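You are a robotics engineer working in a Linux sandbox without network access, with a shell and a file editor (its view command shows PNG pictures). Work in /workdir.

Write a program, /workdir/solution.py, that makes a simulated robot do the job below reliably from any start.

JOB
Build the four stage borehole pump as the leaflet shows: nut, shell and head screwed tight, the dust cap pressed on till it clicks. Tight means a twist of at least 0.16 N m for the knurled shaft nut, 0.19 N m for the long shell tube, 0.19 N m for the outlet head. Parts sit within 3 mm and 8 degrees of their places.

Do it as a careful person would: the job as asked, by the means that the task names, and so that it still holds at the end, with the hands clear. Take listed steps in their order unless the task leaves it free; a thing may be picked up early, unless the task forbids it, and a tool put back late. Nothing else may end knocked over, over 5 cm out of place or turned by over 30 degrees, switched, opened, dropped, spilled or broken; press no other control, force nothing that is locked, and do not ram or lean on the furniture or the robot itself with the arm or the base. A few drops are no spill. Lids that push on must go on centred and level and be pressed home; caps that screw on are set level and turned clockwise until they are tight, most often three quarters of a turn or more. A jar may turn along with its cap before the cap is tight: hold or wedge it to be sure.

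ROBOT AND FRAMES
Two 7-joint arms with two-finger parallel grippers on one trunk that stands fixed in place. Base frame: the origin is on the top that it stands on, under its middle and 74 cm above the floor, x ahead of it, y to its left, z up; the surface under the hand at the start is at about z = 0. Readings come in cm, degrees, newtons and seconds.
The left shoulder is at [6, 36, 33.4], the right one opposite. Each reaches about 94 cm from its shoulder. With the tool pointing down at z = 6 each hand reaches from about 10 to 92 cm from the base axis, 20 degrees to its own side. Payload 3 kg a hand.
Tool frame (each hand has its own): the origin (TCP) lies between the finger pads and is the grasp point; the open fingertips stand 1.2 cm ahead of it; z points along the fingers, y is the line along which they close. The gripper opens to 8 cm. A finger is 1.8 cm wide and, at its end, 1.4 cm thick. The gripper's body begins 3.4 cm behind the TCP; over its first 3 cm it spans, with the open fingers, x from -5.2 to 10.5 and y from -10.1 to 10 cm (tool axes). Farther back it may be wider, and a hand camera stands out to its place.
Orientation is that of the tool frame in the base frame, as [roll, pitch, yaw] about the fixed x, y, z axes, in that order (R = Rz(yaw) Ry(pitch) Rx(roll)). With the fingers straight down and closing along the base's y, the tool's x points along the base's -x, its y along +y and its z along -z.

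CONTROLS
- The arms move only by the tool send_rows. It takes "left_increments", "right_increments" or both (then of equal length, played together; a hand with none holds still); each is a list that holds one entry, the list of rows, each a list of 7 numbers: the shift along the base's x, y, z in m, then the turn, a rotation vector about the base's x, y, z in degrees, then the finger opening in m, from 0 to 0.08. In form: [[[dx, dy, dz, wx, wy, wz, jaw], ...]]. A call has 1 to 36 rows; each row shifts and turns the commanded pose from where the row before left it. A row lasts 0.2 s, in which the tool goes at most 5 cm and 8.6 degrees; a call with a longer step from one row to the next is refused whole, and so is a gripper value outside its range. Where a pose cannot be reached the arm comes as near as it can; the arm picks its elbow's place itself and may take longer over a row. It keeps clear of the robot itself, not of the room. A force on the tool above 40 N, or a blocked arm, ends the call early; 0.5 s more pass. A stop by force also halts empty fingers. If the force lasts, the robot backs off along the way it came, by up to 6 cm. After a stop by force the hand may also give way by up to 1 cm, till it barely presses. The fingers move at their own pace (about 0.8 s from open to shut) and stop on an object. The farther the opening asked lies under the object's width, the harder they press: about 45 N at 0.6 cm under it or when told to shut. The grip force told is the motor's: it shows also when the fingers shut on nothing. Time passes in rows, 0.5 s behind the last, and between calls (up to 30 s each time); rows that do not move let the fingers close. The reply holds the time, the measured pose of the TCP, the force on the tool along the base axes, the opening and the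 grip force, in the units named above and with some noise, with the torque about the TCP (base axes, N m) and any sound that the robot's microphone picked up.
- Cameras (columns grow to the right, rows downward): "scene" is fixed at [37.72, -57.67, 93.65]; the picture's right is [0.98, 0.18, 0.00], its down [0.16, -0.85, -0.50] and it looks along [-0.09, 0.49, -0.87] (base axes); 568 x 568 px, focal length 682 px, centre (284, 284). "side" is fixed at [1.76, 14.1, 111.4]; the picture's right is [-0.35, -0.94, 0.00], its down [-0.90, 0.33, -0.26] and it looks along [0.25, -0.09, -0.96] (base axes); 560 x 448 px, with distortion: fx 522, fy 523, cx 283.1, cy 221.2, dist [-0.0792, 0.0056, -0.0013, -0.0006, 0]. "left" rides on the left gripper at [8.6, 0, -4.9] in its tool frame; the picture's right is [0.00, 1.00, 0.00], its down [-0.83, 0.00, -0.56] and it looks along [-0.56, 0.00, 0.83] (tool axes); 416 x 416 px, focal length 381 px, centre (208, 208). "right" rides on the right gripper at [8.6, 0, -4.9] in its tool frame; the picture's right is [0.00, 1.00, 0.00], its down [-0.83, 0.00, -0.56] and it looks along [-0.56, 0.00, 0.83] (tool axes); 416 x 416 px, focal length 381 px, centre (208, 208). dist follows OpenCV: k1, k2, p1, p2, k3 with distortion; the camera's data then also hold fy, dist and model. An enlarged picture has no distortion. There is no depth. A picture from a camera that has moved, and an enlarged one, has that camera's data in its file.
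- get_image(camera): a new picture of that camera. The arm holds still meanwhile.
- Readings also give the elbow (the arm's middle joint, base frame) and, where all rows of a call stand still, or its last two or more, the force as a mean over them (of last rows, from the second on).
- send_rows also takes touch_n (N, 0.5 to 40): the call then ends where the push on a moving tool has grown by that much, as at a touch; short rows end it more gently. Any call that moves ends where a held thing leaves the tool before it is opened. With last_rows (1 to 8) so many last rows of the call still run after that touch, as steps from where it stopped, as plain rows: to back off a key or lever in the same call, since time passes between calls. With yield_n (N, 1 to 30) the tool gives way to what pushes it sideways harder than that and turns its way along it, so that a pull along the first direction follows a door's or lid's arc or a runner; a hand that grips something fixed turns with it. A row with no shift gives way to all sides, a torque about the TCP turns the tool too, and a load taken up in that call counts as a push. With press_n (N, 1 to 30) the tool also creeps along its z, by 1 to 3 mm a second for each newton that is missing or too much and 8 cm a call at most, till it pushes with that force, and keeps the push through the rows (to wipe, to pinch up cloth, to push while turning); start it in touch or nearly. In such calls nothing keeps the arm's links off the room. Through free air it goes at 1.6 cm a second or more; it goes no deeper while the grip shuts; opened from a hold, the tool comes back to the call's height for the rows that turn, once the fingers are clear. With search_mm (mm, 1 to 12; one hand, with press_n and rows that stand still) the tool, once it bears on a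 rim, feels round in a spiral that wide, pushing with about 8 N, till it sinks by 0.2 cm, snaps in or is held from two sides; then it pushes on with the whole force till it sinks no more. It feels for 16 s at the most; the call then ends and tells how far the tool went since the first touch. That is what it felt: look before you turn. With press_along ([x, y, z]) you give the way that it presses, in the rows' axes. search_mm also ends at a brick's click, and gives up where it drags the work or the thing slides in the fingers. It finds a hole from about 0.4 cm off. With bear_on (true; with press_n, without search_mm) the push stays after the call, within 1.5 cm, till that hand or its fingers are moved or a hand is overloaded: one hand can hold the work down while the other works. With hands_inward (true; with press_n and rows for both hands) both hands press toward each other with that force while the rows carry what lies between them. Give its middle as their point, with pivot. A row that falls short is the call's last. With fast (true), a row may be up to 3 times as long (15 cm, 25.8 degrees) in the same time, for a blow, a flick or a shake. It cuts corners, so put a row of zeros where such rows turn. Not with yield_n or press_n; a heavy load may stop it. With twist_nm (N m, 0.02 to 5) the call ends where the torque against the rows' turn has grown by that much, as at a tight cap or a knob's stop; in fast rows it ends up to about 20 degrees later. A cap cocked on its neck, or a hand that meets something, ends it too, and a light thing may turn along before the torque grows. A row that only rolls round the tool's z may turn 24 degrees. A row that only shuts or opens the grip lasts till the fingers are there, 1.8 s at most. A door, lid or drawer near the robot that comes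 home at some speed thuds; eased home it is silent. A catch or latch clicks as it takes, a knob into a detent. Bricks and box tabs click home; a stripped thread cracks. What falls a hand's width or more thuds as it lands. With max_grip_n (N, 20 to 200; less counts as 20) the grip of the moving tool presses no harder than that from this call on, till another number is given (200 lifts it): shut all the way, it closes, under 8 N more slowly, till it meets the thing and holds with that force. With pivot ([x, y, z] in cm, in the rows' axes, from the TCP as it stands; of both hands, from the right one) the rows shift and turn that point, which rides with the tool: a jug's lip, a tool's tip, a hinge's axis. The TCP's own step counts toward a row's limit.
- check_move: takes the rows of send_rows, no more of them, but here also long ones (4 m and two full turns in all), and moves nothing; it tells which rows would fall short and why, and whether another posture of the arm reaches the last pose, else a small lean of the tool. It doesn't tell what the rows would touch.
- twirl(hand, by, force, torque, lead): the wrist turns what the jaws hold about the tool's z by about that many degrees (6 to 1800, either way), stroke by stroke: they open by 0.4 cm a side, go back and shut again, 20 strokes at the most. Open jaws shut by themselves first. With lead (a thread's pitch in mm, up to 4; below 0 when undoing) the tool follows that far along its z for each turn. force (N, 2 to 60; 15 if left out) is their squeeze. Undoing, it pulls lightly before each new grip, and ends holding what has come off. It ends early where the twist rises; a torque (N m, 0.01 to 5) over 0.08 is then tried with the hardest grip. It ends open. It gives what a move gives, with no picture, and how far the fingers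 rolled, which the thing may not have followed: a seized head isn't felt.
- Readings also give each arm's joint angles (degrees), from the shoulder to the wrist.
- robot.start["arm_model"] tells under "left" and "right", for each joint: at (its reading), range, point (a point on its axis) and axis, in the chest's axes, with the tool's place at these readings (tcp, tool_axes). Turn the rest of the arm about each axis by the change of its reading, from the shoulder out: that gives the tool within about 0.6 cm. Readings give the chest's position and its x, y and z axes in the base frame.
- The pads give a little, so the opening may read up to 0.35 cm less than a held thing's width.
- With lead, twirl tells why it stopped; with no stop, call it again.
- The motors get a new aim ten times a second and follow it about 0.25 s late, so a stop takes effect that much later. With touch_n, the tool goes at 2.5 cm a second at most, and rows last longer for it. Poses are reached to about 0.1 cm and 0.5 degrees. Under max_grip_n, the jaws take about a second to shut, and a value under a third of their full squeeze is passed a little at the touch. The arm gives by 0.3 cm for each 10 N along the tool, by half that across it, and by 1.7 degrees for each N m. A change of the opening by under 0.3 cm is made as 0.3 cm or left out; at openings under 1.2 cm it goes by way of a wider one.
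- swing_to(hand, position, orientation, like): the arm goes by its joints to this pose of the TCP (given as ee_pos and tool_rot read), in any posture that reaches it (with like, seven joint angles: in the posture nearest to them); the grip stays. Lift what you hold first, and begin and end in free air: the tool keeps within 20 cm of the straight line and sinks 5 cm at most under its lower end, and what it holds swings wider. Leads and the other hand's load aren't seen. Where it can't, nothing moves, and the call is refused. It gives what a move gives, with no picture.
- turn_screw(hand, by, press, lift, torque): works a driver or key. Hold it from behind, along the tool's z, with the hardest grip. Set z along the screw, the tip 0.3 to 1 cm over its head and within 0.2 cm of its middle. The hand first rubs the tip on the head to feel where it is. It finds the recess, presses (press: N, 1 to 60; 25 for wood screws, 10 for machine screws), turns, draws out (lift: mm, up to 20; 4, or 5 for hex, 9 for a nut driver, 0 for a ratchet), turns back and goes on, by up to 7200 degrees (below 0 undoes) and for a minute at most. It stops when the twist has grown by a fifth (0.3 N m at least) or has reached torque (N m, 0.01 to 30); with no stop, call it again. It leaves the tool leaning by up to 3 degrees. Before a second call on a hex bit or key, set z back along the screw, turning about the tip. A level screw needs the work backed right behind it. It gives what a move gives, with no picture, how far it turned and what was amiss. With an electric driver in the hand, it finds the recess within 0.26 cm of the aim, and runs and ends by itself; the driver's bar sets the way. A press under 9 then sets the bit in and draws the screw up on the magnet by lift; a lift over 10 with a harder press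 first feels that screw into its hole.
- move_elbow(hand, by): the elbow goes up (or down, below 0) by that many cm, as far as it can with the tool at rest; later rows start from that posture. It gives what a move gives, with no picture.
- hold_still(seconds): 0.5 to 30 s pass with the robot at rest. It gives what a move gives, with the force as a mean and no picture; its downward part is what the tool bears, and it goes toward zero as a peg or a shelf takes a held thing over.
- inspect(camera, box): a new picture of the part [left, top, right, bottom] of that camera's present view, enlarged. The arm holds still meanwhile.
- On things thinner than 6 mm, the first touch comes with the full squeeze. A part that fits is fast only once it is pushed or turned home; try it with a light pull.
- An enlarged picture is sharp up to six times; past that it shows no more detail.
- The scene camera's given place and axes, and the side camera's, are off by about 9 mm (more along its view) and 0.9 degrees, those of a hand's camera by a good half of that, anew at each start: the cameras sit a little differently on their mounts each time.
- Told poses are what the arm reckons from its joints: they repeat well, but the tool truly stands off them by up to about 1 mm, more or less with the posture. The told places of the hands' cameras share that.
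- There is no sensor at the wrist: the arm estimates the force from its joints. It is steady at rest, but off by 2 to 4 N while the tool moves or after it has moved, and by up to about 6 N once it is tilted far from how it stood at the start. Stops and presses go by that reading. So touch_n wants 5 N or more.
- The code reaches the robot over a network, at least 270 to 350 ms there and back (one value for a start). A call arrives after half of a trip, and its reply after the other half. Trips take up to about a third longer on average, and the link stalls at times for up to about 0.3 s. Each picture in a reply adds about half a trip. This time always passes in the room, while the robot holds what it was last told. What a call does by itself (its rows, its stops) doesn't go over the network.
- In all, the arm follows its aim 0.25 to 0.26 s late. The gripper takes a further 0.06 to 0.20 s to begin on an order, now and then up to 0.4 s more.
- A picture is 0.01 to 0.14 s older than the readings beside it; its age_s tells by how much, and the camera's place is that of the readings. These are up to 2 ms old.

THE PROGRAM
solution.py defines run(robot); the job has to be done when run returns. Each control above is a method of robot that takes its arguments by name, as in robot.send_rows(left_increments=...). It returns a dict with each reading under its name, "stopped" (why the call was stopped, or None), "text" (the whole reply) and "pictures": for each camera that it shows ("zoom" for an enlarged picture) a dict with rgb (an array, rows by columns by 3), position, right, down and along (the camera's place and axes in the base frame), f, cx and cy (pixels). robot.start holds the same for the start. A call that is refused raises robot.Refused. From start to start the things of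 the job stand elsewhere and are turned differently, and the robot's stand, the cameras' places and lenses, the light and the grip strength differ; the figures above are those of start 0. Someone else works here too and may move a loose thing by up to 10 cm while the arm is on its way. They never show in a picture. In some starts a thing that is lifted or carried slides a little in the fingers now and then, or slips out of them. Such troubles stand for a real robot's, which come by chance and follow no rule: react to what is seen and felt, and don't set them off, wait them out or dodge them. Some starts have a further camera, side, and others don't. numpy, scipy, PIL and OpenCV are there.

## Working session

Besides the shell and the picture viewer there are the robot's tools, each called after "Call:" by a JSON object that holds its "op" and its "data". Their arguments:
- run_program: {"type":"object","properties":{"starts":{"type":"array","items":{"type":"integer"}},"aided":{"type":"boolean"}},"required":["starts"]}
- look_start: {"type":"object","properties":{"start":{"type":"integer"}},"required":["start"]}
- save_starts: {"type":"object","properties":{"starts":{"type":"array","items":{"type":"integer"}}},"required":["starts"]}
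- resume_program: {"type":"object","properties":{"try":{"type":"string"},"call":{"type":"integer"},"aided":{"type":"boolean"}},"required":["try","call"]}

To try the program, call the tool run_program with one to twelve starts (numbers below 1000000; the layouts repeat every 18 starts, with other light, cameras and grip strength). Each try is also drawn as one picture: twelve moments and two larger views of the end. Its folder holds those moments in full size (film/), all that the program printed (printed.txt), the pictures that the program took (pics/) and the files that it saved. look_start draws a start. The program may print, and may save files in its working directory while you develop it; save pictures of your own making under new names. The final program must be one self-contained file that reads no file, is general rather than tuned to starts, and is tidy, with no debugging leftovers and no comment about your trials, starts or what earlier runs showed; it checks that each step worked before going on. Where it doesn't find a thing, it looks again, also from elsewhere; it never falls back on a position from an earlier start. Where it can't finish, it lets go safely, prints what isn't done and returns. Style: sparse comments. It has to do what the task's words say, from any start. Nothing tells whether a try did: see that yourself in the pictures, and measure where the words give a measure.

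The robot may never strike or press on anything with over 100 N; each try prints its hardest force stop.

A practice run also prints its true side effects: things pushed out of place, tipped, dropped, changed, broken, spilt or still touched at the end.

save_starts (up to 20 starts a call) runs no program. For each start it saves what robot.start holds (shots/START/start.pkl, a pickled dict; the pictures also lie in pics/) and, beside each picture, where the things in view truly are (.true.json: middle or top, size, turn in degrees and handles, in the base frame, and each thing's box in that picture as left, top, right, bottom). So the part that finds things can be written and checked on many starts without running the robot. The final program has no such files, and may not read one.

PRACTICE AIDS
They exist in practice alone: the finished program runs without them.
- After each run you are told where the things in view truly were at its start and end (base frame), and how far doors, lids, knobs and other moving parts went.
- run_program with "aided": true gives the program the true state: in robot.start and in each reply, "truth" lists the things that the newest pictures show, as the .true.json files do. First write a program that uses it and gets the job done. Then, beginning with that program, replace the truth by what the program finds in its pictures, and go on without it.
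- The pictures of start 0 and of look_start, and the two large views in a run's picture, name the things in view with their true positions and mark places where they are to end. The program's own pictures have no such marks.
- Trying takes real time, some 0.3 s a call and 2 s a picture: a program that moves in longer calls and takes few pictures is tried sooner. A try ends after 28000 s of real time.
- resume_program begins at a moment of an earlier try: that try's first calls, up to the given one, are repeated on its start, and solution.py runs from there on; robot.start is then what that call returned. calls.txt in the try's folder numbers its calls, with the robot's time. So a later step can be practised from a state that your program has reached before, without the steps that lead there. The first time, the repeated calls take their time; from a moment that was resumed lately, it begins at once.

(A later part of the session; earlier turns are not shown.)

View /workdir/v/a.png

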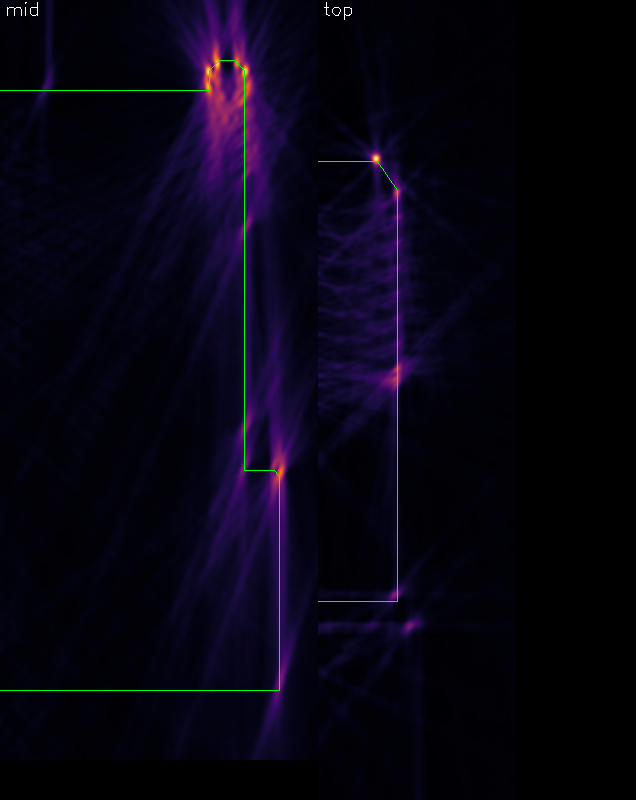

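```bash
cd /workdir; ls; ls src runs; wc -l src/*.py *.py; cat src/a_head.py src/b_arm.py
```

```text
__pycache__
dev.py
kin.py
mont.py
pics
runs
shots
solution.py
src
start0
v
vis.py
runs:
002_start0
003_start0
004_start0
005_start0

src:
a_head.py
b_arm.py
c_room.py
d_fit.py
f_bot.py
   51 src/a_head.py
  138 src/b_arm.py
   61 src/c_room.py
  170 src/d_fit.py
  167 src/f_bot.py
   44 dev.py
   18 kin.py
   16 mont.py
   42 solution.py
   19 vis.py
  726 total
"""Builds the four stage borehole pump. Lengths in cm, angles in degrees, base frame."""
import heapq
import itertools

import cv2
import numpy as np
from scipy import ndimage
from scipy.optimize import least_squares
from scipy.spatial.transform import Rotation

HANDS = ('left', 'right')
UP = np.array([0.0, 0.0, 1.0])


class Trouble(Exception):
    """A step did not work."""


def unit(v):
    return v / np.maximum(np.linalg.norm(v, axis=-1, keepdims=True), 1e-12)


def dot(a, b):
    return (a * b).sum(-1)


def wrap(angle, period=360.0):
    return (angle + period / 2) % period - period / 2


def turn(rotvec):
    return Rotation.from_rotvec(np.array(rotvec, float), degrees=True).as_matrix()


def rotvec(R):
    return Rotation.from_matrix(R).as_rotvec(degrees=True)


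def heading(yaw):
    return np.array([np.cos(np.radians(yaw)), np.sin(np.radians(yaw)), 0.0])


def downward(yaw, lean=0.0):
    """Fingers down, the camera looking towards yaw; a positive lean lifts the camera."""
    return turn([0, 0, yaw]) @ turn([0, lean, 0]) @ np.diag([-1.0, 1.0, -1.0])


def yaw_of(R):
    return np.degrees(np.arctan2(-R[0, 1], R[1, 1]))


# ---------------------------------------------------------------- arms and obstacles

JOINT_AXES = np.array([[0, 0, 1], [0, 1, 0], [0, 0, 1], [0, 1, 0], [1, 0, 0], [0, 1, 0], [0, 0, -1]], float)
JOINT_STEPS = np.array([[0, 0, 0], [0, 0, 0], [0, 0, 31.6], [8.25, 0, 0], [38.4, 0, 8.25], [0, 0, 0], [8.8, 0, 0]])
SQUARE = np.array([0, 0, 0, 90, 0, 90, 0.0])
WRIST_TO_TCP = 20.7
# Balls that cover the links in the square posture: link, offset from its joint, radius.
LINK_BALLS = np.array([
    [0, 0, -7, 0, 6], [0, 0, -2, -1, 6.3], [0, 0, -3, -7, 6], [0, 0, 0, -13, 6],
    [1, 0, 7, 0, 6], [1, 0, 2, 1, 6.3], [1, 0, 3, 7, 6], [1, 0, 0, 13, 6], [1, 0, 0, 18, 6],
    [2, 0, 0, -9, 6], [2, 4, 2, -4, 5.8], [2, 8, 5.5, 0, 5.6], [3, 0, -5.5, 0, 5.6], [3, 0, 0, 0, 5.8],
    [3, 4, -2, 4.5, 5.8], [3, 9.5, 0, 8, 6], [4, -23, 0, 0, 6], [4, -18, 4, 0, 5.2], [4, -13, 8, 0, 4.2],
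    [4, -7, 9, 0, 4.2], [4, 0, 7.5, 0, 5.4], [5, 0, 0, 0, 5.6], [5, 4.5, 0, 0, 5.4], [5, 8.8, 0, 4.5, 5.4],
    [5, 8.8, 0, -1, 5], [6, 0, 0, -6.5, 5]])
HAND_BALLS = np.array(
    [[0, y, z, 2.3] for y in np.linspace(-8.2, 8.2, 7) for z in (-5.3, -8.8)]
    + [[0, -7, -12.8, 2.6], [0, 7, -12.8, 2.6], [-3.6, 0, -6.2, 2.7], [9.4, 0, -6.0, 2.2], [6.8, 0, -7.5, 1.2],
       [4.4, 0, -8.6, 1.4]])


def hand_balls(opening, load=None):
    """Balls in the tool frame that cover the hand, its fingers and what it holds."""
    fingers = [[x, side * (opening / 2 + y), z, r] for side in (-1, 1)
               for x, y, z, r in ((-0.3, 0.7, 0.45, 0.8), (0.3, 0.7, 0.45, 0.8), (0, 1.1, -0.9, 1.2), (0, 1.6, -2.4, 1.3))]
    return np.vstack([HAND_BALLS, fingers] + ([load] if load is not None else []))


def ball_gaps(a, b):
    """Least gap between the balls a (..., n, 4) and b (m, 4), for each ball of a."""
    squares = dot(a[..., :3], a[..., :3])[..., None] + dot(b[:, :3], b[:, :3]) - 2 * a[..., :3] @ b[:, :3].T
    return (np.sqrt(np.maximum(squares, 0)) - b[:, 3]).min(-1) - a[..., 3]


def box_gaps(balls, low, high):
    outside = np.maximum(np.subtract(low, balls[..., :3]), balls[..., :3] - high)
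    return np.linalg.norm(np.maximum(outside, 0), axis=-1) + np.minimum(outside.max(-1), 0) - balls[..., 3]


def post_gaps(balls, posts):
    """Least gap to upright cylinders (x, y, radius, top)."""
    posts = np.asarray(posts, float)
    side = np.hypot(balls[..., 0, None] - posts[:, 0], balls[..., 1, None] - posts[:, 1]) - posts[:, 2]
    over = balls[..., 2, None] - posts[:, 3]
    gaps = np.hypot(np.maximum(side, 0), np.maximum(over, 0)) + np.minimum(np.maximum(side, over), 0)
    return gaps.min(-1) - balls[..., 3]


def placed(balls, p, R):
    """Tool frame balls at tool poses p (..., 3), R (..., 3, 3)."""
    centres = p[..., None, :] + balls[:, :3] @ np.swapaxes(R, -1, -2)
    return np.concatenate([centres, np.broadcast_to(balls[:, 3:], centres.shape[:-1] + (1,))], -1)


class Arm:
    def __init__(self, start, hand):
        model = start['arm_model'][hand]
        self.shoulder = np.add(model['point'][0], start['chest position'])
        self.low, self.high = np.array(model['range']).T
        mirror = np.sign(model['axis'][0][2])
        self.signs = np.array([mirror, 1, mirror, 1, mirror, 1, mirror])

    def frames(self, q):
        angles = np.radians(np.asarray(q) * self.signs - SQUARE)
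        R = np.broadcast_to(np.eye(3), angles.shape[:-1] + (3, 3))
        p = self.shoulder
        points, turns = [], []
        for i, axis in enumerate(JOINT_AXES):
            K = np.cross(np.eye(3), axis)
            a = angles[..., i, None, None]
            p = p + R @ JOINT_STEPS[i]
            R = R @ (np.eye(3) + np.sin(a) * K + (1 - np.cos(a)) * (K @ K))
            points.append(p)
            turns.append(R)
        return np.stack(points, -2), np.stack(turns, -3)

    def shape(self, q):
        """The tool's place and axes and the links' balls."""
        points, turns = self.frames(q)
        link = LINK_BALLS[:, 0].astype(int)
        centres = points[..., link, :] + dot(turns[..., link, :, :], LINK_BALLS[:, None, 1:4])
        balls = np.concatenate([centres, np.broadcast_to(LINK_BALLS[:, 4:], centres.shape[:-1] + (1,))], -1)
        R = turns[..., 6, :, :] * [-1, 1, -1]
        return points[..., 6, :] + WRIST_TO_TCP * R[..., 2], R, balls

    def slack(self, q):
        return np.minimum(q - self.low, self.high - q).min(-1)

    def postures(self, p, R, step=4.0):
        """All postures that reach a pose, sampled along the last joint."""
        q7 = np.radians(np.tile(np.arange(-210, 210, step), 2))[:, None]
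        branch = np.repeat([1, -1], len(q7) // 2)
        offset = -np.cos(q7) * R[:, 0] + np.sin(q7) * R[:, 1]
        axis6 = np.sin(q7) * R[:, 0] + np.cos(q7) * R[:, 1]
        wrist = p - WRIST_TO_TCP * R[:, 2] - 8.8 * offset - self.shoulder
        upper, fore = np.hypot(31.6, 8.25), np.hypot(38.4, 8.25)
        with np.errstate(invalid='ignore'):
            q4 = np.arccos((dot(wrist, wrist) - upper ** 2 - fore ** 2) / (2 * upper * fore))
            q4 += np.arctan2(8.25, 31.6) + np.arctan2(8.25, 38.4)
            c, s = np.cos(q4)[:, None], np.sin(q4)[:, None]
            along, across = 38.4 + 31.6 * c + 8.25 * s, 8.25 + 31.6 * s - 8.25 * c
            a, b = dot(wrist, offset), wrist @ R[:, 2]
            phi = np.arctan2(b, a) + branch * np.arccos(along[:, 0] / np.hypot(a, b))
            f = np.cos(phi)[:, None] * offset + np.sin(phi)[:, None] * R[:, 2]
            n = (wrist - along * f) / across
            u, m = c * f + s * n, s * f - c * n
            q1, q2 = np.arctan2(u[:, 1], u[:, 0]), np.arccos(u[:, 2])
        axis2 = np.stack([-np.sin(q1), np.cos(q1), 0 * q1], -1)
        axis4 = np.cross(u, m)
        q3 = np.arctan2(dot(np.cross(axis2, axis4), u), dot(axis2, axis4))
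        q5 = np.arctan2(dot(np.cross(axis4, axis6), f), dot(axis4, axis6))
        q = np.degrees(np.stack([q1, q2, q3, q4, q5, np.pi / 2 - phi, q7[:, 0]], -1))
        q = np.vstack([q, q * [1, -1, 1, 1, 1, 1, 1] + [180, 0, 180, 0, 0, 0, 0]])
        q[:, :6] = wrap(q[:, :6])
        q *= self.signs
        return q[self.slack(q) > 3]

    def follow(self, q, p, R, step=2.0):
        """Postures on a straight way of the tool, with the least joint motion; None if out of reach."""
        p0, R0, _ = self.shape(q)
        swing = rotvec(R @ R0.T)
        count = int(max(np.linalg.norm(p - p0) / step, np.linalg.norm(swing) / (4 * step))) + 1
        way = [np.array(q, float)]
        for t in np.linspace(0, 1, count + 1)[1:]:
            q = way[-1]
            for _ in range(2):
                points, turns = self.frames(q)
                tool = turns[6] * [-1, 1, -1]
                tcp = points[6] + WRIST_TO_TCP * tool[:, 2]
                axes = dot(turns, JOINT_AXES[:, None]) * self.signs[:, None]
                J = np.hstack([np.cross(axes, tcp - points), 30 * axes]).T
                miss = np.r_[p0 + t * (p - p0) - tcp, 30 * np.radians(rotvec(turn(t * swing) @ R0 @ tool.T))]
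                q = q + np.degrees(J.T @ np.linalg.solve(J @ J.T + 0.3 * np.eye(6), miss))
            if np.linalg.norm(miss) > 0.6 or self.slack(q) < 1.5:
                return None
            way.append(q)
        return np.array(way)
```

```bash
cd /workdir; cat src/c_room.py src/d_fit.py src/f_bot.py dev.py vis.py mont.py solution.py
```

```text
class Room:
    """What the arms have to keep clear of."""

    def __init__(self, arms):
        self.arms = arms
        self.wall_y = arms['left'].shoulder[1] + 14
        self.wall_x = 72.0
        self.leaflet = (50.0, -35.0, 45.0)
        self.pump = None
        self.things = []
        self.feet = [(arm.shoulder[0], arm.shoulder[1], r, top) for arm in arms.values() for r, top in ((7.4, 6), (6.3, 16))]
        self.feet.append((0, 0, 5.3, 8))
        self.blocks = [((-11, -2.8, 0), (7.5, 2.8, 11))]
        for arm in arms.values():
            x, y, _ = arm.shoulder
            self.blocks += [((x - 16, y - 9.6, 0), (x + 1, y + 9.6, 2.5)), ((x - 14, y - 7.5, 0), (x, y + 7.5, 11))]
        self.mast = np.array([[-1.5 - 0.18 * z, 0, 9 + z, 3.4] for z in range(0, 90, 4)])

    def fixed_gaps(self, balls):
        x, y, z, r = np.moveaxis(balls, -1, 0)
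        foot, y0, y1 = self.leaflet
        slope = (foot - x) * np.sin(LEAFLET_SLOPE) + z * np.cos(LEAFLET_SLOPE)
        beside = np.maximum(y0 - y, y - y1)
        face = np.maximum(slope, z - LEAFLET_HEIGHT)
        leaflet = np.hypot(np.maximum(face, 0), np.maximum(beside, 0)) + np.minimum(np.maximum(face, beside), 0)
        gaps = np.minimum.reduce([leaflet, self.wall_y - y, self.wall_x - x]) - r
        posts = self.feet + (self.pump or [(40, 4, 15, 20)])
        return np.minimum.reduce([gaps, post_gaps(balls, posts), ball_gaps(balls, self.mast)]
                                 + [box_gaps(balls, *block) for block in self.blocks])

    def loose_gaps(self, balls, skip=None):
        posts = [post for thing in self.things if thing is not skip for post in thing.posts()]
        gaps = np.full(balls.shape[:-1], 8.0)
        low = balls[..., 2] - balls[..., 3] < 14
        if posts and low.any():
            gaps[low] = post_gaps(balls[low], posts)
        return gaps

    def hand_gap(self, balls, skip=None):
        """Clearance of a placed hand; only its body has to stay off the bench."""
        body = balls[..., :len(HAND_BALLS), :]
        return np.minimum(np.minimum(self.fixed_gaps(balls), self.loose_gaps(balls, skip)).min(-1),
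                          (body[..., 2] - body[..., 3]).min(-1))

    def gap(self, hand, q, tool, other, skip=None):
        """Clearance of the postures q (n, 7), with more asked of the links than of the hand."""
        p, R, links = self.arms[hand].shape(q)
        held = placed(tool, p, R)
        free = links[:, 4:]
        around = np.minimum.reduce([self.fixed_gaps(free[:, 3:]).min(-1), self.loose_gaps(free, skip).min(-1),
                                    (free[..., 2] - free[..., 3]).min(-1)])
        around = np.minimum(around, (self.wall_y - links[..., 1] - links[..., 3]).min(-1))
        front = np.concatenate([links[:, 19:], held], 1)
        own = np.linalg.norm(front[:, :, None, :3] - links[:, None, :9, :3], axis=-1)
        own = (own - front[:, :, None, 3] - links[:, None, :9, 3]).min((1, 2))
        fore = np.linalg.norm(held[:, :, None, :3] - links[:, None, 16:21, :3], axis=-1)
        fore = (fore - held[:, :, None, 3] - links[:, None, 16:21, 3]).min((1, 2))
        apart = ball_gaps(np.concatenate([links, held], 1), other).min(-1)
        return np.minimum.reduce([self.hand_gap(held, skip), around - 1, own - 0.5, fore + 1, apart - 2])


# ---------------------------------------------------------------- fitting shapes to pictures

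CAMERA_AT = np.array([8.6, 0.0, -4.9])
CAMERA_AXES = turn([0, -34.2, 0]) @ np.array([[0, -1, 0], [1, 0, 0], [0, 0, 1.0]])
CAMERA_F, CAMERA_MIDDLE = 380.6, 208.0


class Shape:
    """A turned part: closed outlines of (radius, height), and straight edges that it has besides."""
    CELL = 0.02

    def __init__(self, *outlines, lines=()):
        self.outlines = [np.array(outline, float) for outline in outlines]
        self.lines = np.array(lines, float).reshape(-1, 2, 3)
        corners = np.vstack(self.outlines)
        self.radius, self.height = corners.max(0)
        self.rims = np.unique(corners[corners[:, 0] > 0].round(3), axis=0)
        pairs = np.vstack([np.hstack([o, np.roll(o, -1, 0)]) for o in self.outlines])
        self.walls = pairs[(pairs[:, 0] == pairs[:, 2]) & (pairs[:, 0] > 0) & (pairs[:, 3] > pairs[:, 1] + 0.25)]
        mask = np.zeros((int(self.height / self.CELL) + 3, 2 * int(self.radius / self.CELL) + 5), np.uint8)
        self.axis = mask.shape[1] // 2
        for outline, side in itertools.product(self.outlines, (1, -1)):
            cv2.fillPoly(mask, [np.round(outline * [side, 1] / self.CELL + [self.axis, 1]).astype(np.int32)], 1)
        self.solid = cv2.erode(mask, np.ones((3, 3), np.uint8)) > 0

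    def blocks(self, points, eye):
        reach = np.r_[np.arange(0.05, 1, 0.05), np.arange(1, 6, 0.1), np.arange(6, 20, 0.25)]
        ray = points[:, None] + reach[:, None] * unit(eye - points)[:, None]
        column = np.round(np.hypot(ray[..., 0], ray[..., 1]) / self.CELL).astype(int) + self.axis
        row = np.round(ray[..., 2] / self.CELL).astype(int) + 1
        rows, columns = self.solid.shape
        return self.solid[np.clip(row, 0, rows - 1), np.minimum(column, columns - 1)].any(1)

    def edges(self, eye, spacing=0.2):
        """Points and directions of the edges that show from eye, all in the part's frame."""
        points, ways = [], []
        for r, z in self.rims:
            a = np.linspace(0, 2 * np.pi, max(16, int(2 * np.pi * r / spacing)), endpoint=False)
            points.append(np.stack([r * np.cos(a), r * np.sin(a), z + 0 * a], -1))
            ways.append(np.stack([-np.sin(a), np.cos(a), 0 * a], -1))
        lines = list(self.lines)
        away, bearing = np.hypot(eye[0], eye[1]), np.degrees(np.arctan2(eye[1], eye[0]))
        for r, low, _, high in self.walls[self.walls[:, 0] < 0.8 * away]:
            for side in (1, -1):
                foot = r * heading(bearing + side * np.degrees(np.arccos(r / away)))
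                lines.append((foot + low * UP, foot + high * UP))
        for a, b in lines:
            count = int(np.linalg.norm(b - a) / spacing) + 1
            points.append(a + (np.arange(count)[:, None] + 0.5) / count * (b - a))
            ways.append(np.tile(unit(b - a), (count, 1)))
        points, ways = np.vstack(points), np.vstack(ways)
        shown = ~self.blocks(points, eye)
        return points[shown], ways[shown]


class Picture:
    """A hand camera's picture; mount is the camera's turn and shift against its told place."""

    def __init__(self, data, mount):
        self.rgb = data['rgb']
        self.tone = np.log(cv2.GaussianBlur(self.rgb.astype(np.float32), (0, 0), 0.9) + 25)
        self.f, self.centre = data['f'], np.array([data['cx'], data['cy']]) - 0.5
        axes = np.column_stack([data['right'], data['down'], data['along']])
        self.told = np.array(data['position'], float), Rotation.from_matrix(axes).as_matrix()
        self.p, self.R = self.mounted(mount)

    def mounted(self, mount):
        p, R = self.told
        return p + R @ mount[3:], R @ turn(mount[:3])

    def pixels(self, seen):
        return self.centre + self.f * seen[..., :2] / np.maximum(seen[..., 2:], 1e-3)

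    def project(self, points):
        return self.pixels((points - self.p) @ self.R)

    def ground(self, pixel, z):
        flat = (np.asarray(pixel, float) - self.centre) / self.f
        ray = np.concatenate([flat, np.ones_like(flat[..., :1])], -1) @ self.R.T
        return self.p + ray * (z - self.p[2]) / ray[..., 2:]

    def inside(self, pixels, border=3):
        return ((pixels > border) & (pixels < np.array(self.rgb.shape[1::-1]) - 1 - border)).all(-1)

    def relative(self, p, R, mount=None):
        """A thing's pose in the camera's frame."""
        at, axes = (self.p, self.R) if mount is None else self.mounted(mount)
        return (p - at) @ axes, axes.T @ R

    def sample(self, pixels, image=None):
        flat = pixels.reshape(len(pixels), -1, 2).astype(np.float32)
        values = cv2.remap(self.tone if image is None else image, flat, None, cv2.INTER_LINEAR, borderMode=cv2.BORDER_REPLICATE)
        return values.reshape(*pixels.shape[:-1], -1)

    def contrast(self, pixels, normals, offsets):
        """How clearly, from 0 to 1, an edge crosses each normal at each offset."""
        along = normals[:, ::-1] * [1, -1]
        line = pixels[:, None] + offsets[:, None] * normals[:, None]

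        def band(shift):
            return sum(self.sample(line + shift * normals[:, None] + t * along[:, None]) for t in (-2, 0, 2)) / 3

        across = np.linalg.norm(band(1) - band(-1), axis=-1)
        aside = np.linalg.norm(self.sample(line + 2 * along[:, None]) - self.sample(line - 2 * along[:, None]), axis=-1) / 2
        across = np.maximum(across - aside, 0)
        return across ** 2 / (across ** 2 + 0.12 ** 2), across


class Sight:
    """The edges of a shape in one picture; place(x) is the shape's pose in the camera's frame."""

    def __init__(self, picture, shape, place, hidden=None):
        self.picture, self.shape, self.place, self.hidden = picture, shape, place, hidden

    def lay_out(self, x):
        p, R = self.place(x)
        self.scale = self.picture.f / np.linalg.norm(p + R[:, 2] * self.shape.height / 2)
        points, ways = self.shape.edges(-p @ R, max(0.12, 7 / self.scale))
        seen = p + points @ R.T
        pixels = self.picture.pixels(seen)
        keep = self.picture.inside(pixels) & (seen[:, 2] > 1)
        if self.hidden:
            keep &= ~self.hidden(seen)
        self.points, self.ways = points[keep], ways[keep]

    def pixels(self, x, lead=0.0):
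        p, R = self.place(x)
        return self.picture.pixels(p + (self.points + lead * self.ways) @ R.T)

    def match(self, x, reach):
        """Looks across each edge, about reach cm to either side, for where the picture has it."""
        self.at = self.pixels(x)
        self.normals = unit(self.pixels(x, 0.01) - self.at)[:, ::-1] * [1, -1]
        self.spread = max(reach * self.scale, 1.0)
        self.offset = self.weight = self.support = np.zeros(0)
        if len(self.at):
            offsets = np.arange(-int(2.5 * self.spread) - 1, int(2.5 * self.spread) + 2, 1.0)
            clear, raw = self.picture.contrast(self.at, self.normals, offsets)
            left, middle, right = raw[:, :-2], raw[:, 1:-1], raw[:, 2:]
            peak = offsets[1:-1] + np.clip((right - left) / (2 * np.maximum(2 * middle - left - right, 1e-6)), -0.5, 0.5)
            odds = clear[:, 1:-1] * (middle >= left) * (middle > right) * np.exp(-0.5 * (peak / self.spread) ** 2)
            self.support = odds.max(1)
            self.offset = (odds ** 2 * peak).sum(1) / ((odds ** 2).sum(1) + 1e-9)
            self.weight = np.sqrt(self.support / (self.support + 0.3))

    def misses(self, x):
        return self.weight * (dot(self.pixels(x) - self.at, self.normals) - self.offset) / (1.5 * self.spread)


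def fit(sights, x, leeway, reaches=(0.2, 0.12, 0.07, 0.04, 0.025, 0.02), prior=None):
    """Moves x till the edges match; returns it with the share of the edges that the pictures bear out."""
    x, leeway = np.array(x, float), np.array(leeway, float)
    prior = x.copy() if prior is None else prior

    def misses(v):
        return np.concatenate([sight.misses(v) for sight in sights] + [(v - prior) / leeway])

    for reach in reaches:
        for sight in sights:
            sight.lay_out(x)
        for _ in range(3):
            for sight in sights:
                sight.match(x, reach)
            now = misses(x)
            J = np.column_stack([(misses(x + step) - now) / step.sum() for step in np.diag(leeway * 1e-3)])
            x -= np.linalg.lstsq(J, now, rcond=None)[0]
    support = np.concatenate([sight.support for sight in sights])
    return x, support.mean() if len(support) > 20 else 0.0


# ---------------------------------------------------------------- motion

def strain(arm, q):
    """How awkward postures are."""
    tight = np.maximum(20 - np.minimum(q - arm.low, arm.high - q), 0)
    return (tight ** 2).sum(-1) / 200 + (np.abs(q[..., 2]) + np.abs(q[..., 4])) / 60


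class Body:
    """The robot, its last readings and what it knows of the room."""

    def __init__(self, robot):
        self.robot = robot
        self.last = robot.start
        self.arms = {hand: Arm(robot.start, hand) for hand in HANDS}
        self.room = Room(self.arms)
        self.aim = {hand: self.pose(hand) for hand in HANDS}
        self.jaw = {hand: self.width(hand) for hand in HANDS}
        self.load = dict.fromkeys(HANDS)
        self.stations = {}

    def pose(self, hand):
        return (np.array(self.last[hand + '_ee_pos']),
                Rotation.from_euler('xyz', self.last[hand + '_tool_rot'], degrees=True).as_matrix())

    def joints(self, hand):
        return np.array(self.last[hand + '_joint angles'])

    def width(self, hand):
        return self.last[hand + '_grip_width']

    def force(self, hand):
        return np.array(self.last[hand + '_contact_force'])

    def call(self, name, **arguments):
        try:
            self.last = getattr(self.robot, name)(**arguments)
        except self.robot.Refused as refusal:
            raise Trouble(f'{name} was refused: {refusal}') from None
        return self.last

    def rows(self, hand, rows, **options):
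        """Plays rows of shift (cm) and turn; returns why they were stopped, or None."""
        for first in range(0, len(rows), 36):
            part = np.array(rows[first:first + 36], float)
            sent = [[*(row[:3] / 100).tolist(), *row[3:].tolist(), min(self.jaw[hand], 8) / 100] for row in part]
            reply = self.call('send_rows', **{hand + '_increments': [sent]}, **options)
            p, R = self.aim[hand]
            for row in part:
                p, R = p + row[:3], turn(row[3:]) @ R
            self.aim[hand] = p, R
            if reply['stopped'] or 'press_n' in options or np.linalg.norm(p - self.pose(hand)[0]) > 1:
                self.aim[hand] = self.pose(hand)
            if reply['stopped']:
                return reply['stopped']
        return None

    def steps(self, hand, p, R=None, step=3.0):
        p0, R0 = self.aim[hand]
        shift, swing = p - p0, np.zeros(3) if R is None else rotvec(R @ R0.T)
        count = int(max(np.linalg.norm(shift) / step, np.linalg.norm(swing) / 8)) + 1
        return [np.r_[shift, swing] / count] * count

    def line(self, hand, p, R=None, step=3.0, **options):
        return self.rows(hand, self.steps(hand, p, R, step), **options)

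    def grip(self, hand, opening, **options):
        self.jaw[hand] = opening
        self.rows(hand, [np.zeros(6)], **options)
        return self.width(hand)

    def gap(self, hand, q, skip=None, opening=None):
        other = HANDS[hand == 'left']
        p, R, links = self.arms[other].shape(self.joints(other))
        balls = np.vstack([links, placed(hand_balls(self.width(other), self.load[other]), p, R)])
        tool = hand_balls(self.width(hand) if opening is None else opening, self.load[hand])
        return self.room.gap(hand, np.atleast_2d(q), tool, balls, skip)

    def postures(self, hand, p, R, need=0.5, **options):
        """Clear postures for a pose, the best first, with their costs."""
        arm = self.arms[hand]
        q = arm.postures(p, R, 2.0)
        if len(q):
            gap = self.gap(hand, q, **options)
            q, gap = q[gap > need], gap[gap > need]
            cost = strain(arm, q) + 0.5 * np.maximum(4 - gap, 0) + np.abs(q - self.joints(hand)).max(-1) / 300
            return q[np.argsort(cost)], np.sort(cost)
        return q, np.zeros(0)

    def clear_swing(self, hand, a, b, margin):
        t = np.linspace(0, 1, int(np.abs(b - a).max() / 2.5) + 3)[:, None]
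        q = a + t * (b - a)
        p = self.arms[hand].shape(q)[0]
        if np.linalg.norm(p - p[0] - t * (p[-1] - p[0]), axis=1).max() > 16 or p[:, 2].min() < min(p[[0, -1], 2]) - 3:
            return False
        gap = self.gap(hand, q)
        travel = np.abs(b - a).max() * t[:, 0]
        ends = np.minimum(gap[0] + travel / 15, gap[-1] + travel[::-1] / 15) - 0.3
        return bool((gap >= np.minimum(margin, ends)).all())

    def waypoints(self, hand):
        if hand not in self.stations:
            arm, found = self.arms[hand], []
            for reach, bearing, z, yaw in itertools.product((36, 52), range(-110, 111, 22), (24, 40), (-70, 0, 70)):
                q = arm.postures(arm.shoulder * [1, 1, 0] + reach * heading(bearing) + z * UP, downward(bearing + yaw))
                if len(q):
                    elbow = arm.frames(q)[0][:, 3, 1]
                    found.append(q[np.argmin(strain(arm, q) + 0.3 * np.maximum(elbow - self.room.wall_y + 12, 0))])
            self.stations[hand] = np.array(found)
        return self.stations[hand]

    def route(self, hand, goal, margin=2.0):
        """Postures to swing through, found by a lazy search over waypoints; None if there is no way."""
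        arm, start = self.arms[hand], self.joints(hand)
        if self.clear_swing(hand, start, goal, margin):
            return [goal]
        nodes = []
        for q in (start, goal):
            p, R, _ = arm.shape(q)
            out = unit((p - arm.shoulder) * [1, 1, 0])
            for shift in (8 * UP, 16 * UP, 26 * UP, 10 * out + 5 * UP, 14 * out + 18 * UP, (-12, 0, 8), (-10, 0, 20)):
                way = arm.follow(q, p + shift, R, 5.0)
                nodes += [] if way is None else [way[-1]]
        nodes = np.vstack(nodes + [self.waypoints(hand)])
        nodes = np.vstack([start, goal, nodes[self.gap(hand, nodes) > margin]])
        cost = np.linalg.norm((nodes[:, None] - nodes) * [1, 1, 0.8, 1, 0.5, 0.5, 0.3], axis=-1) + 25
        queue, paths = [(0.0, 0.0, 0, [])], set()
        for _ in range(1500):
            while queue and queue[0][2] in paths:
                heapq.heappop(queue)
            if not queue:
                break
            _, spent, node, path = heapq.heappop(queue)
            if path and not self.clear_swing(hand, nodes[path[-1]], nodes[node], margin):
                continue
            if node == 1:
                return list(nodes[path[1:] + [1]])
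            paths.add(node)
            for other in range(1, len(nodes)):
                total = spent + cost[node, other]
                heapq.heappush(queue, (total + 1.5 * cost[other, 1] * (other != 1), total, other, path + [node]))
        return None

    def swing(self, hand, goal):
        route = self.route(hand, goal) or self.route(hand, goal, 0.7)
        if route is None:
            raise Trouble(f'no clear way for the {hand} arm')
        for q in route:
            p, R, _ = self.arms[hand].shape(q)
            angles = Rotation.from_matrix(R).as_euler('xyz', degrees=True)
            reply = self.call('swing_to', hand=hand, position=p.tolist(), orientation=angles.tolist(), like=q.tolist())
            self.aim[hand] = p, R
            if reply['stopped']:
                self.aim[hand] = self.pose(hand)
                raise Trouble(reply['stopped'])

    def go(self, hand, p, R, need=0.5):
        q, _ = self.postures(hand, np.asarray(p, float), R, need)
        if not len(q):
            raise Trouble(f'the {hand} hand cannot get to {np.round(p)}')
        self.swing(hand, q[0])

    def park(self, hand):
        shoulder = self.arms[hand].shoulder
        self.go(hand, shoulder + ([40, 0, 8] if hand == 'left' else [30, -25, 8]), downward(-20 if hand == 'left' else -40), 0)


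import os,glob,pickle,time,sys,numpy as np,cv2
def source():
    return ''.join(open(f).read() for f in sorted(glob.glob('/workdir/src/*.py')))
def load(g):
    g.setdefault('LEAFLET_SLOPE',np.radians(64)); g.setdefault('LEAFLET_HEIGHT',29)
    for f in sorted(glob.glob('/workdir/src/*.py')): exec(compile(open(f).read(),f,'exec'),g)
KNOWN=('t:','left_','right_','chest ','left joints','right joints')
class Spy:
    """Logs every call and keeps the pictures."""
    def __init__(s,robot,quiet=False):
        s.robot=robot; s.start=robot.start; s.Refused=robot.Refused; s.n=0; s.last=robot.start; s.tag=''; s.quiet=quiet; s.t0=time.time()
        os.makedirs('my',exist_ok=True); pickle.dump(robot.start,open('my/start.pkl','wb'))
    def __getattr__(s,name):
        def f(**k):
            try: r=getattr(s.robot,name)(**k)
            except s.Refused as e:
                print('  REFUSED',name,e); raise
            s.n+=1
            if name in('get_image','inspect'):
                pic=list(r['pictures'].values())[0]
                pickle.dump(dict(tag=s.tag,cam=k['camera'],pic=pic,r={a:b for a,b in s.last.items() if a not in('pictures','arm_model')},truth=r.get('truth')),open(f'my/{s.n:04d}.pkl','wb'))
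                print(f'  [{s.n}] {name} {k["camera"]} {s.tag}'); return r
            if name=='check_move':
                print(f'  [{s.n}] check',r['text'][:200]); return r
            s.last=r
            h=k.get('hand') or ('left' if 'left_increments' in k else 'right' if 'right_increments' in k else getattr(s,'_h','left')) 
            s.__dict__['_h']=h
            o={a:b for a,b in k.items() if a not in('hand','left_increments','right_increments','position','orientation','like')}
            e=''
            if 'like' in k: e=f"dq {np.abs(np.array(k['like'])-r[h+'_joint angles']).max():.0f}"
            if name=='send_rows':
                a=np.array(k[h+'_increments'][0]); e=f"n{len(a)} d{(a[:,:3].sum(0)*100).round(2).tolist()} w{a[:,3:6].sum(0).round(1).tolist()} j{a[-1,6]*100:.1f}"
            print(f"  [{s.n}] {r['t']} {name} {h[0]} {e} {o or ''} -> {r[h+'_ee_pos']} {r[h+'_tool_rot']} F{r[h+'_contact_force']} Tz{r[h+'_wrist_torque'][2]} w{r[h+'_grip_width']} {r[h+'_finger_force']}")
            for l in r['text'].split('\n'):
                if not l.startswith(KNOWN) and 'so far' not in l: print('      >>',l)
            sys.stdout.flush()
            return r
        if name.startswith('_'): raise AttributeError(name)
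        return f
def shots(run):
    out=[]
    for f in sorted(glob.glob(f'/workdir/runs/{run}*/my/0*.pkl')):
        d=pickle.load(open(f,'rb')); d['n']=int(f[-8:-4]); d['file']=f; out.append(d)
    return out
import numpy as np,cv2
def proj(p,P):
    d=P-p['position']; z=d@p['along']; return p['cx']+p['f']*(d@p['right'])/z,p['cy']+p['f']*(d@p['down'])/z
def plane(pic,o,a,b,ra,rb,S,step,gain=1):
    A,B=np.meshgrid(np.arange(ra[0],ra[1],1/S),np.arange(rb[1],rb[0],-1/S))
    u,v=proj(pic,np.array(o)+A[...,None]*np.array(a)+B[...,None]*np.array(b))
    im=cv2.remap(pic['rgb'][...,::-1].copy(),u.astype('f')-.5,v.astype('f')-.5,2)
    im=(255*(im/255.)**(1/gain)).astype('u1')
    ov=im.copy()
    for x in np.arange(np.ceil(ra[0]),ra[1],step): cv2.line(ov,(int((x-ra[0])*S),0),(int((x-ra[0])*S),3000),(0,255,255),1); cv2.putText(im,f'{x:g}',(int((x-ra[0])*S),12),0,.4,(0,0,255))
    for y in np.arange(np.ceil(rb[0]),rb[1],step): cv2.line(ov,(0,int((rb[1]-y)*S)),(3000,int((rb[1]-y)*S)),(0,255,255),1); cv2.putText(im,f'{y:g}',(0,int((rb[1]-y)*S)),0,.4,(0,0,255))
    return cv2.addWeighted(im,.75,ov,.25,0)
def draw(sight,x,k=1.5,gain=1):
    im=cv2.resize(sight.picture.rgb[...,::-1],None,fx=k,fy=k,interpolation=cv2.INTER_CUBIC)
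    im=(255*(im/255.)**(1/gain)).astype('u1')
    for p,s in zip(sight.pixels(x),sight.support):
        u,v=(p+.5)*k-.5
        cv2.circle(im,(int(u*16),int(v*16)),16,(0,255,0) if s>.3 else (0,0,255),-1,cv2.LINE_AA,4)
    return im
import sys, cv2, numpy as np
def montage(files, out, cols=3, size=None, rot=False, label=True):
    ims=[]
    for f in files:
        im=cv2.imread(f) if isinstance(f,str) else f.copy()
        if size: im=cv2.resize(im,(size,size),interpolation=cv2.INTER_CUBIC if size>im.shape[0] else cv2.INTER_AREA)
        if rot: im=np.ascontiguousarray(im[::-1,::-1])
        if label and isinstance(f,str): cv2.putText(im,f.split('/')[-1][:-4],(3,14),0,0.45,(0,255,255),1)
        ims.append(im)
    H=max(i.shape[0] for i in ims); W=max(i.shape[1] for i in ims)
    ims=[cv2.copyMakeBorder(i,0,H-i.shape[0],0,W-i.shape[1],0) for i in ims]
    while len(ims)%cols: ims.append(np.zeros_like(ims[0]))
    cv2.imwrite(out,np.vstack([np.hstack(ims[i:i+cols]) for i in range(0,len(ims),cols)]))
if __name__=='__main__':
    out,cols,size=sys.argv[1],int(sys.argv[2]),int(sys.argv[3])
    montage(sys.argv[4:],out,cols,abs(size) or None,size<0)
import sys; sys.path.insert(0,'/workdir')
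import dev; dev.load(globals())
CAMP = np.array([8.6,0,-4.9])
CAMR = turn([0,-34.2,0])@np.array([[0,1,0],[-1,0,0],[0,0,1]]).T
def view_pose(target,az,el,dist):
    R=downward(az,el-55.8); along=R@CAMR[:,2]
    return np.array(target)-along*dist-R@CAMP,R
def run(robot):
    robot=dev.Spy(robot); b=Body(robot)
    B=np.array([38.2,4.2,0]); b.room.wall_y=61; b.room.leaflet=(53,-18,26); b.room.pump=[(38.2,4.2,3,8),(38.2,4.2,1,19.5)]
    class T:
        def __init__(s,*p): s.p=p
        def posts(s): return [s.p]
    b.room.things=[T(30,0,60,5)]
    def zoom(h,tag,P,half):
        p,R=b.pose(h); q=(R@CAMR).T@(np.array(P)-p-R@CAMP)
        u,v=208+380.6*q[:2]/q[2]; hh=min(208,max(35,380.6*half/q[2]))
        u,v=np.clip([u,v],hh,416-hh); robot.tag=tag
        robot.inspect(camera=h,box=[int(x) for x in(u-hh,v-hh,u+hh,v+hh)])
    def look(h,P,az,el,dist):
        try: b.go(h,*view_pose(P,az,el,dist),1.5)
        except Trouble as e: print(e); return False
        b.call('hold_still',seconds=0.5); return True
    for h,az0 in (('left',-45),('right',50)):
        b.park(HANDS[h=='left'])
        for i,(az,el,dist) in enumerate([(0,56,24),(70,56,24),(-70,56,24),(180,56,24),(130,80,24),(0,85,24),(180,25,26),(-130,10,26),(130,10,26),(90,35,26),(-90,35,26)]):
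            if look(h,B+[0,0,11],az0+az,el,dist):
                robot.tag=f'{h}_all{i}'; robot.get_image(camera=h)
                zoom(h,f'{h}_top{i}',B+[0,0,17],2.2)
                zoom(h,f'{h}_mid{i}',B+[0,0,4.5],4.5)
    parts=dict(sleeve=[25.7,20.9,1.4],bowl=[27.6,3.3,.8],diff=[41.3,-17.5,.5],cap=[46,14.5,1],imp=[27.2,-25.3,.9],valve=[32.7,-17.5,2.1],nut=[40.8,-8.4,.6],head=[27,-9,2],bear=[14,19,.7])
    h='right'
    for n,P in parts.items():
        k=0
        for el,dist in ((85,20),(50,20),(22,24)):
            for az in (180,-150,150,-120,120,90,-90,60,-60,0):
                if len(b.postures(h,*view_pose(P,az,el,dist),1.5)[0]) and look(h,P,az,el,dist):
                    zoom(h,f'{n}_{el}',P,3.5); break
    b.park('right'); h='left'
    P=np.array([33,36.5,2.7])
    for az,el,dist in((0,85,25),(-160,25,24),(180,40,24),(20,40,25),(-70,50,25)):
        if look(h,P,az,el,dist): zoom(h,f'tube_{az}',P,8)
```

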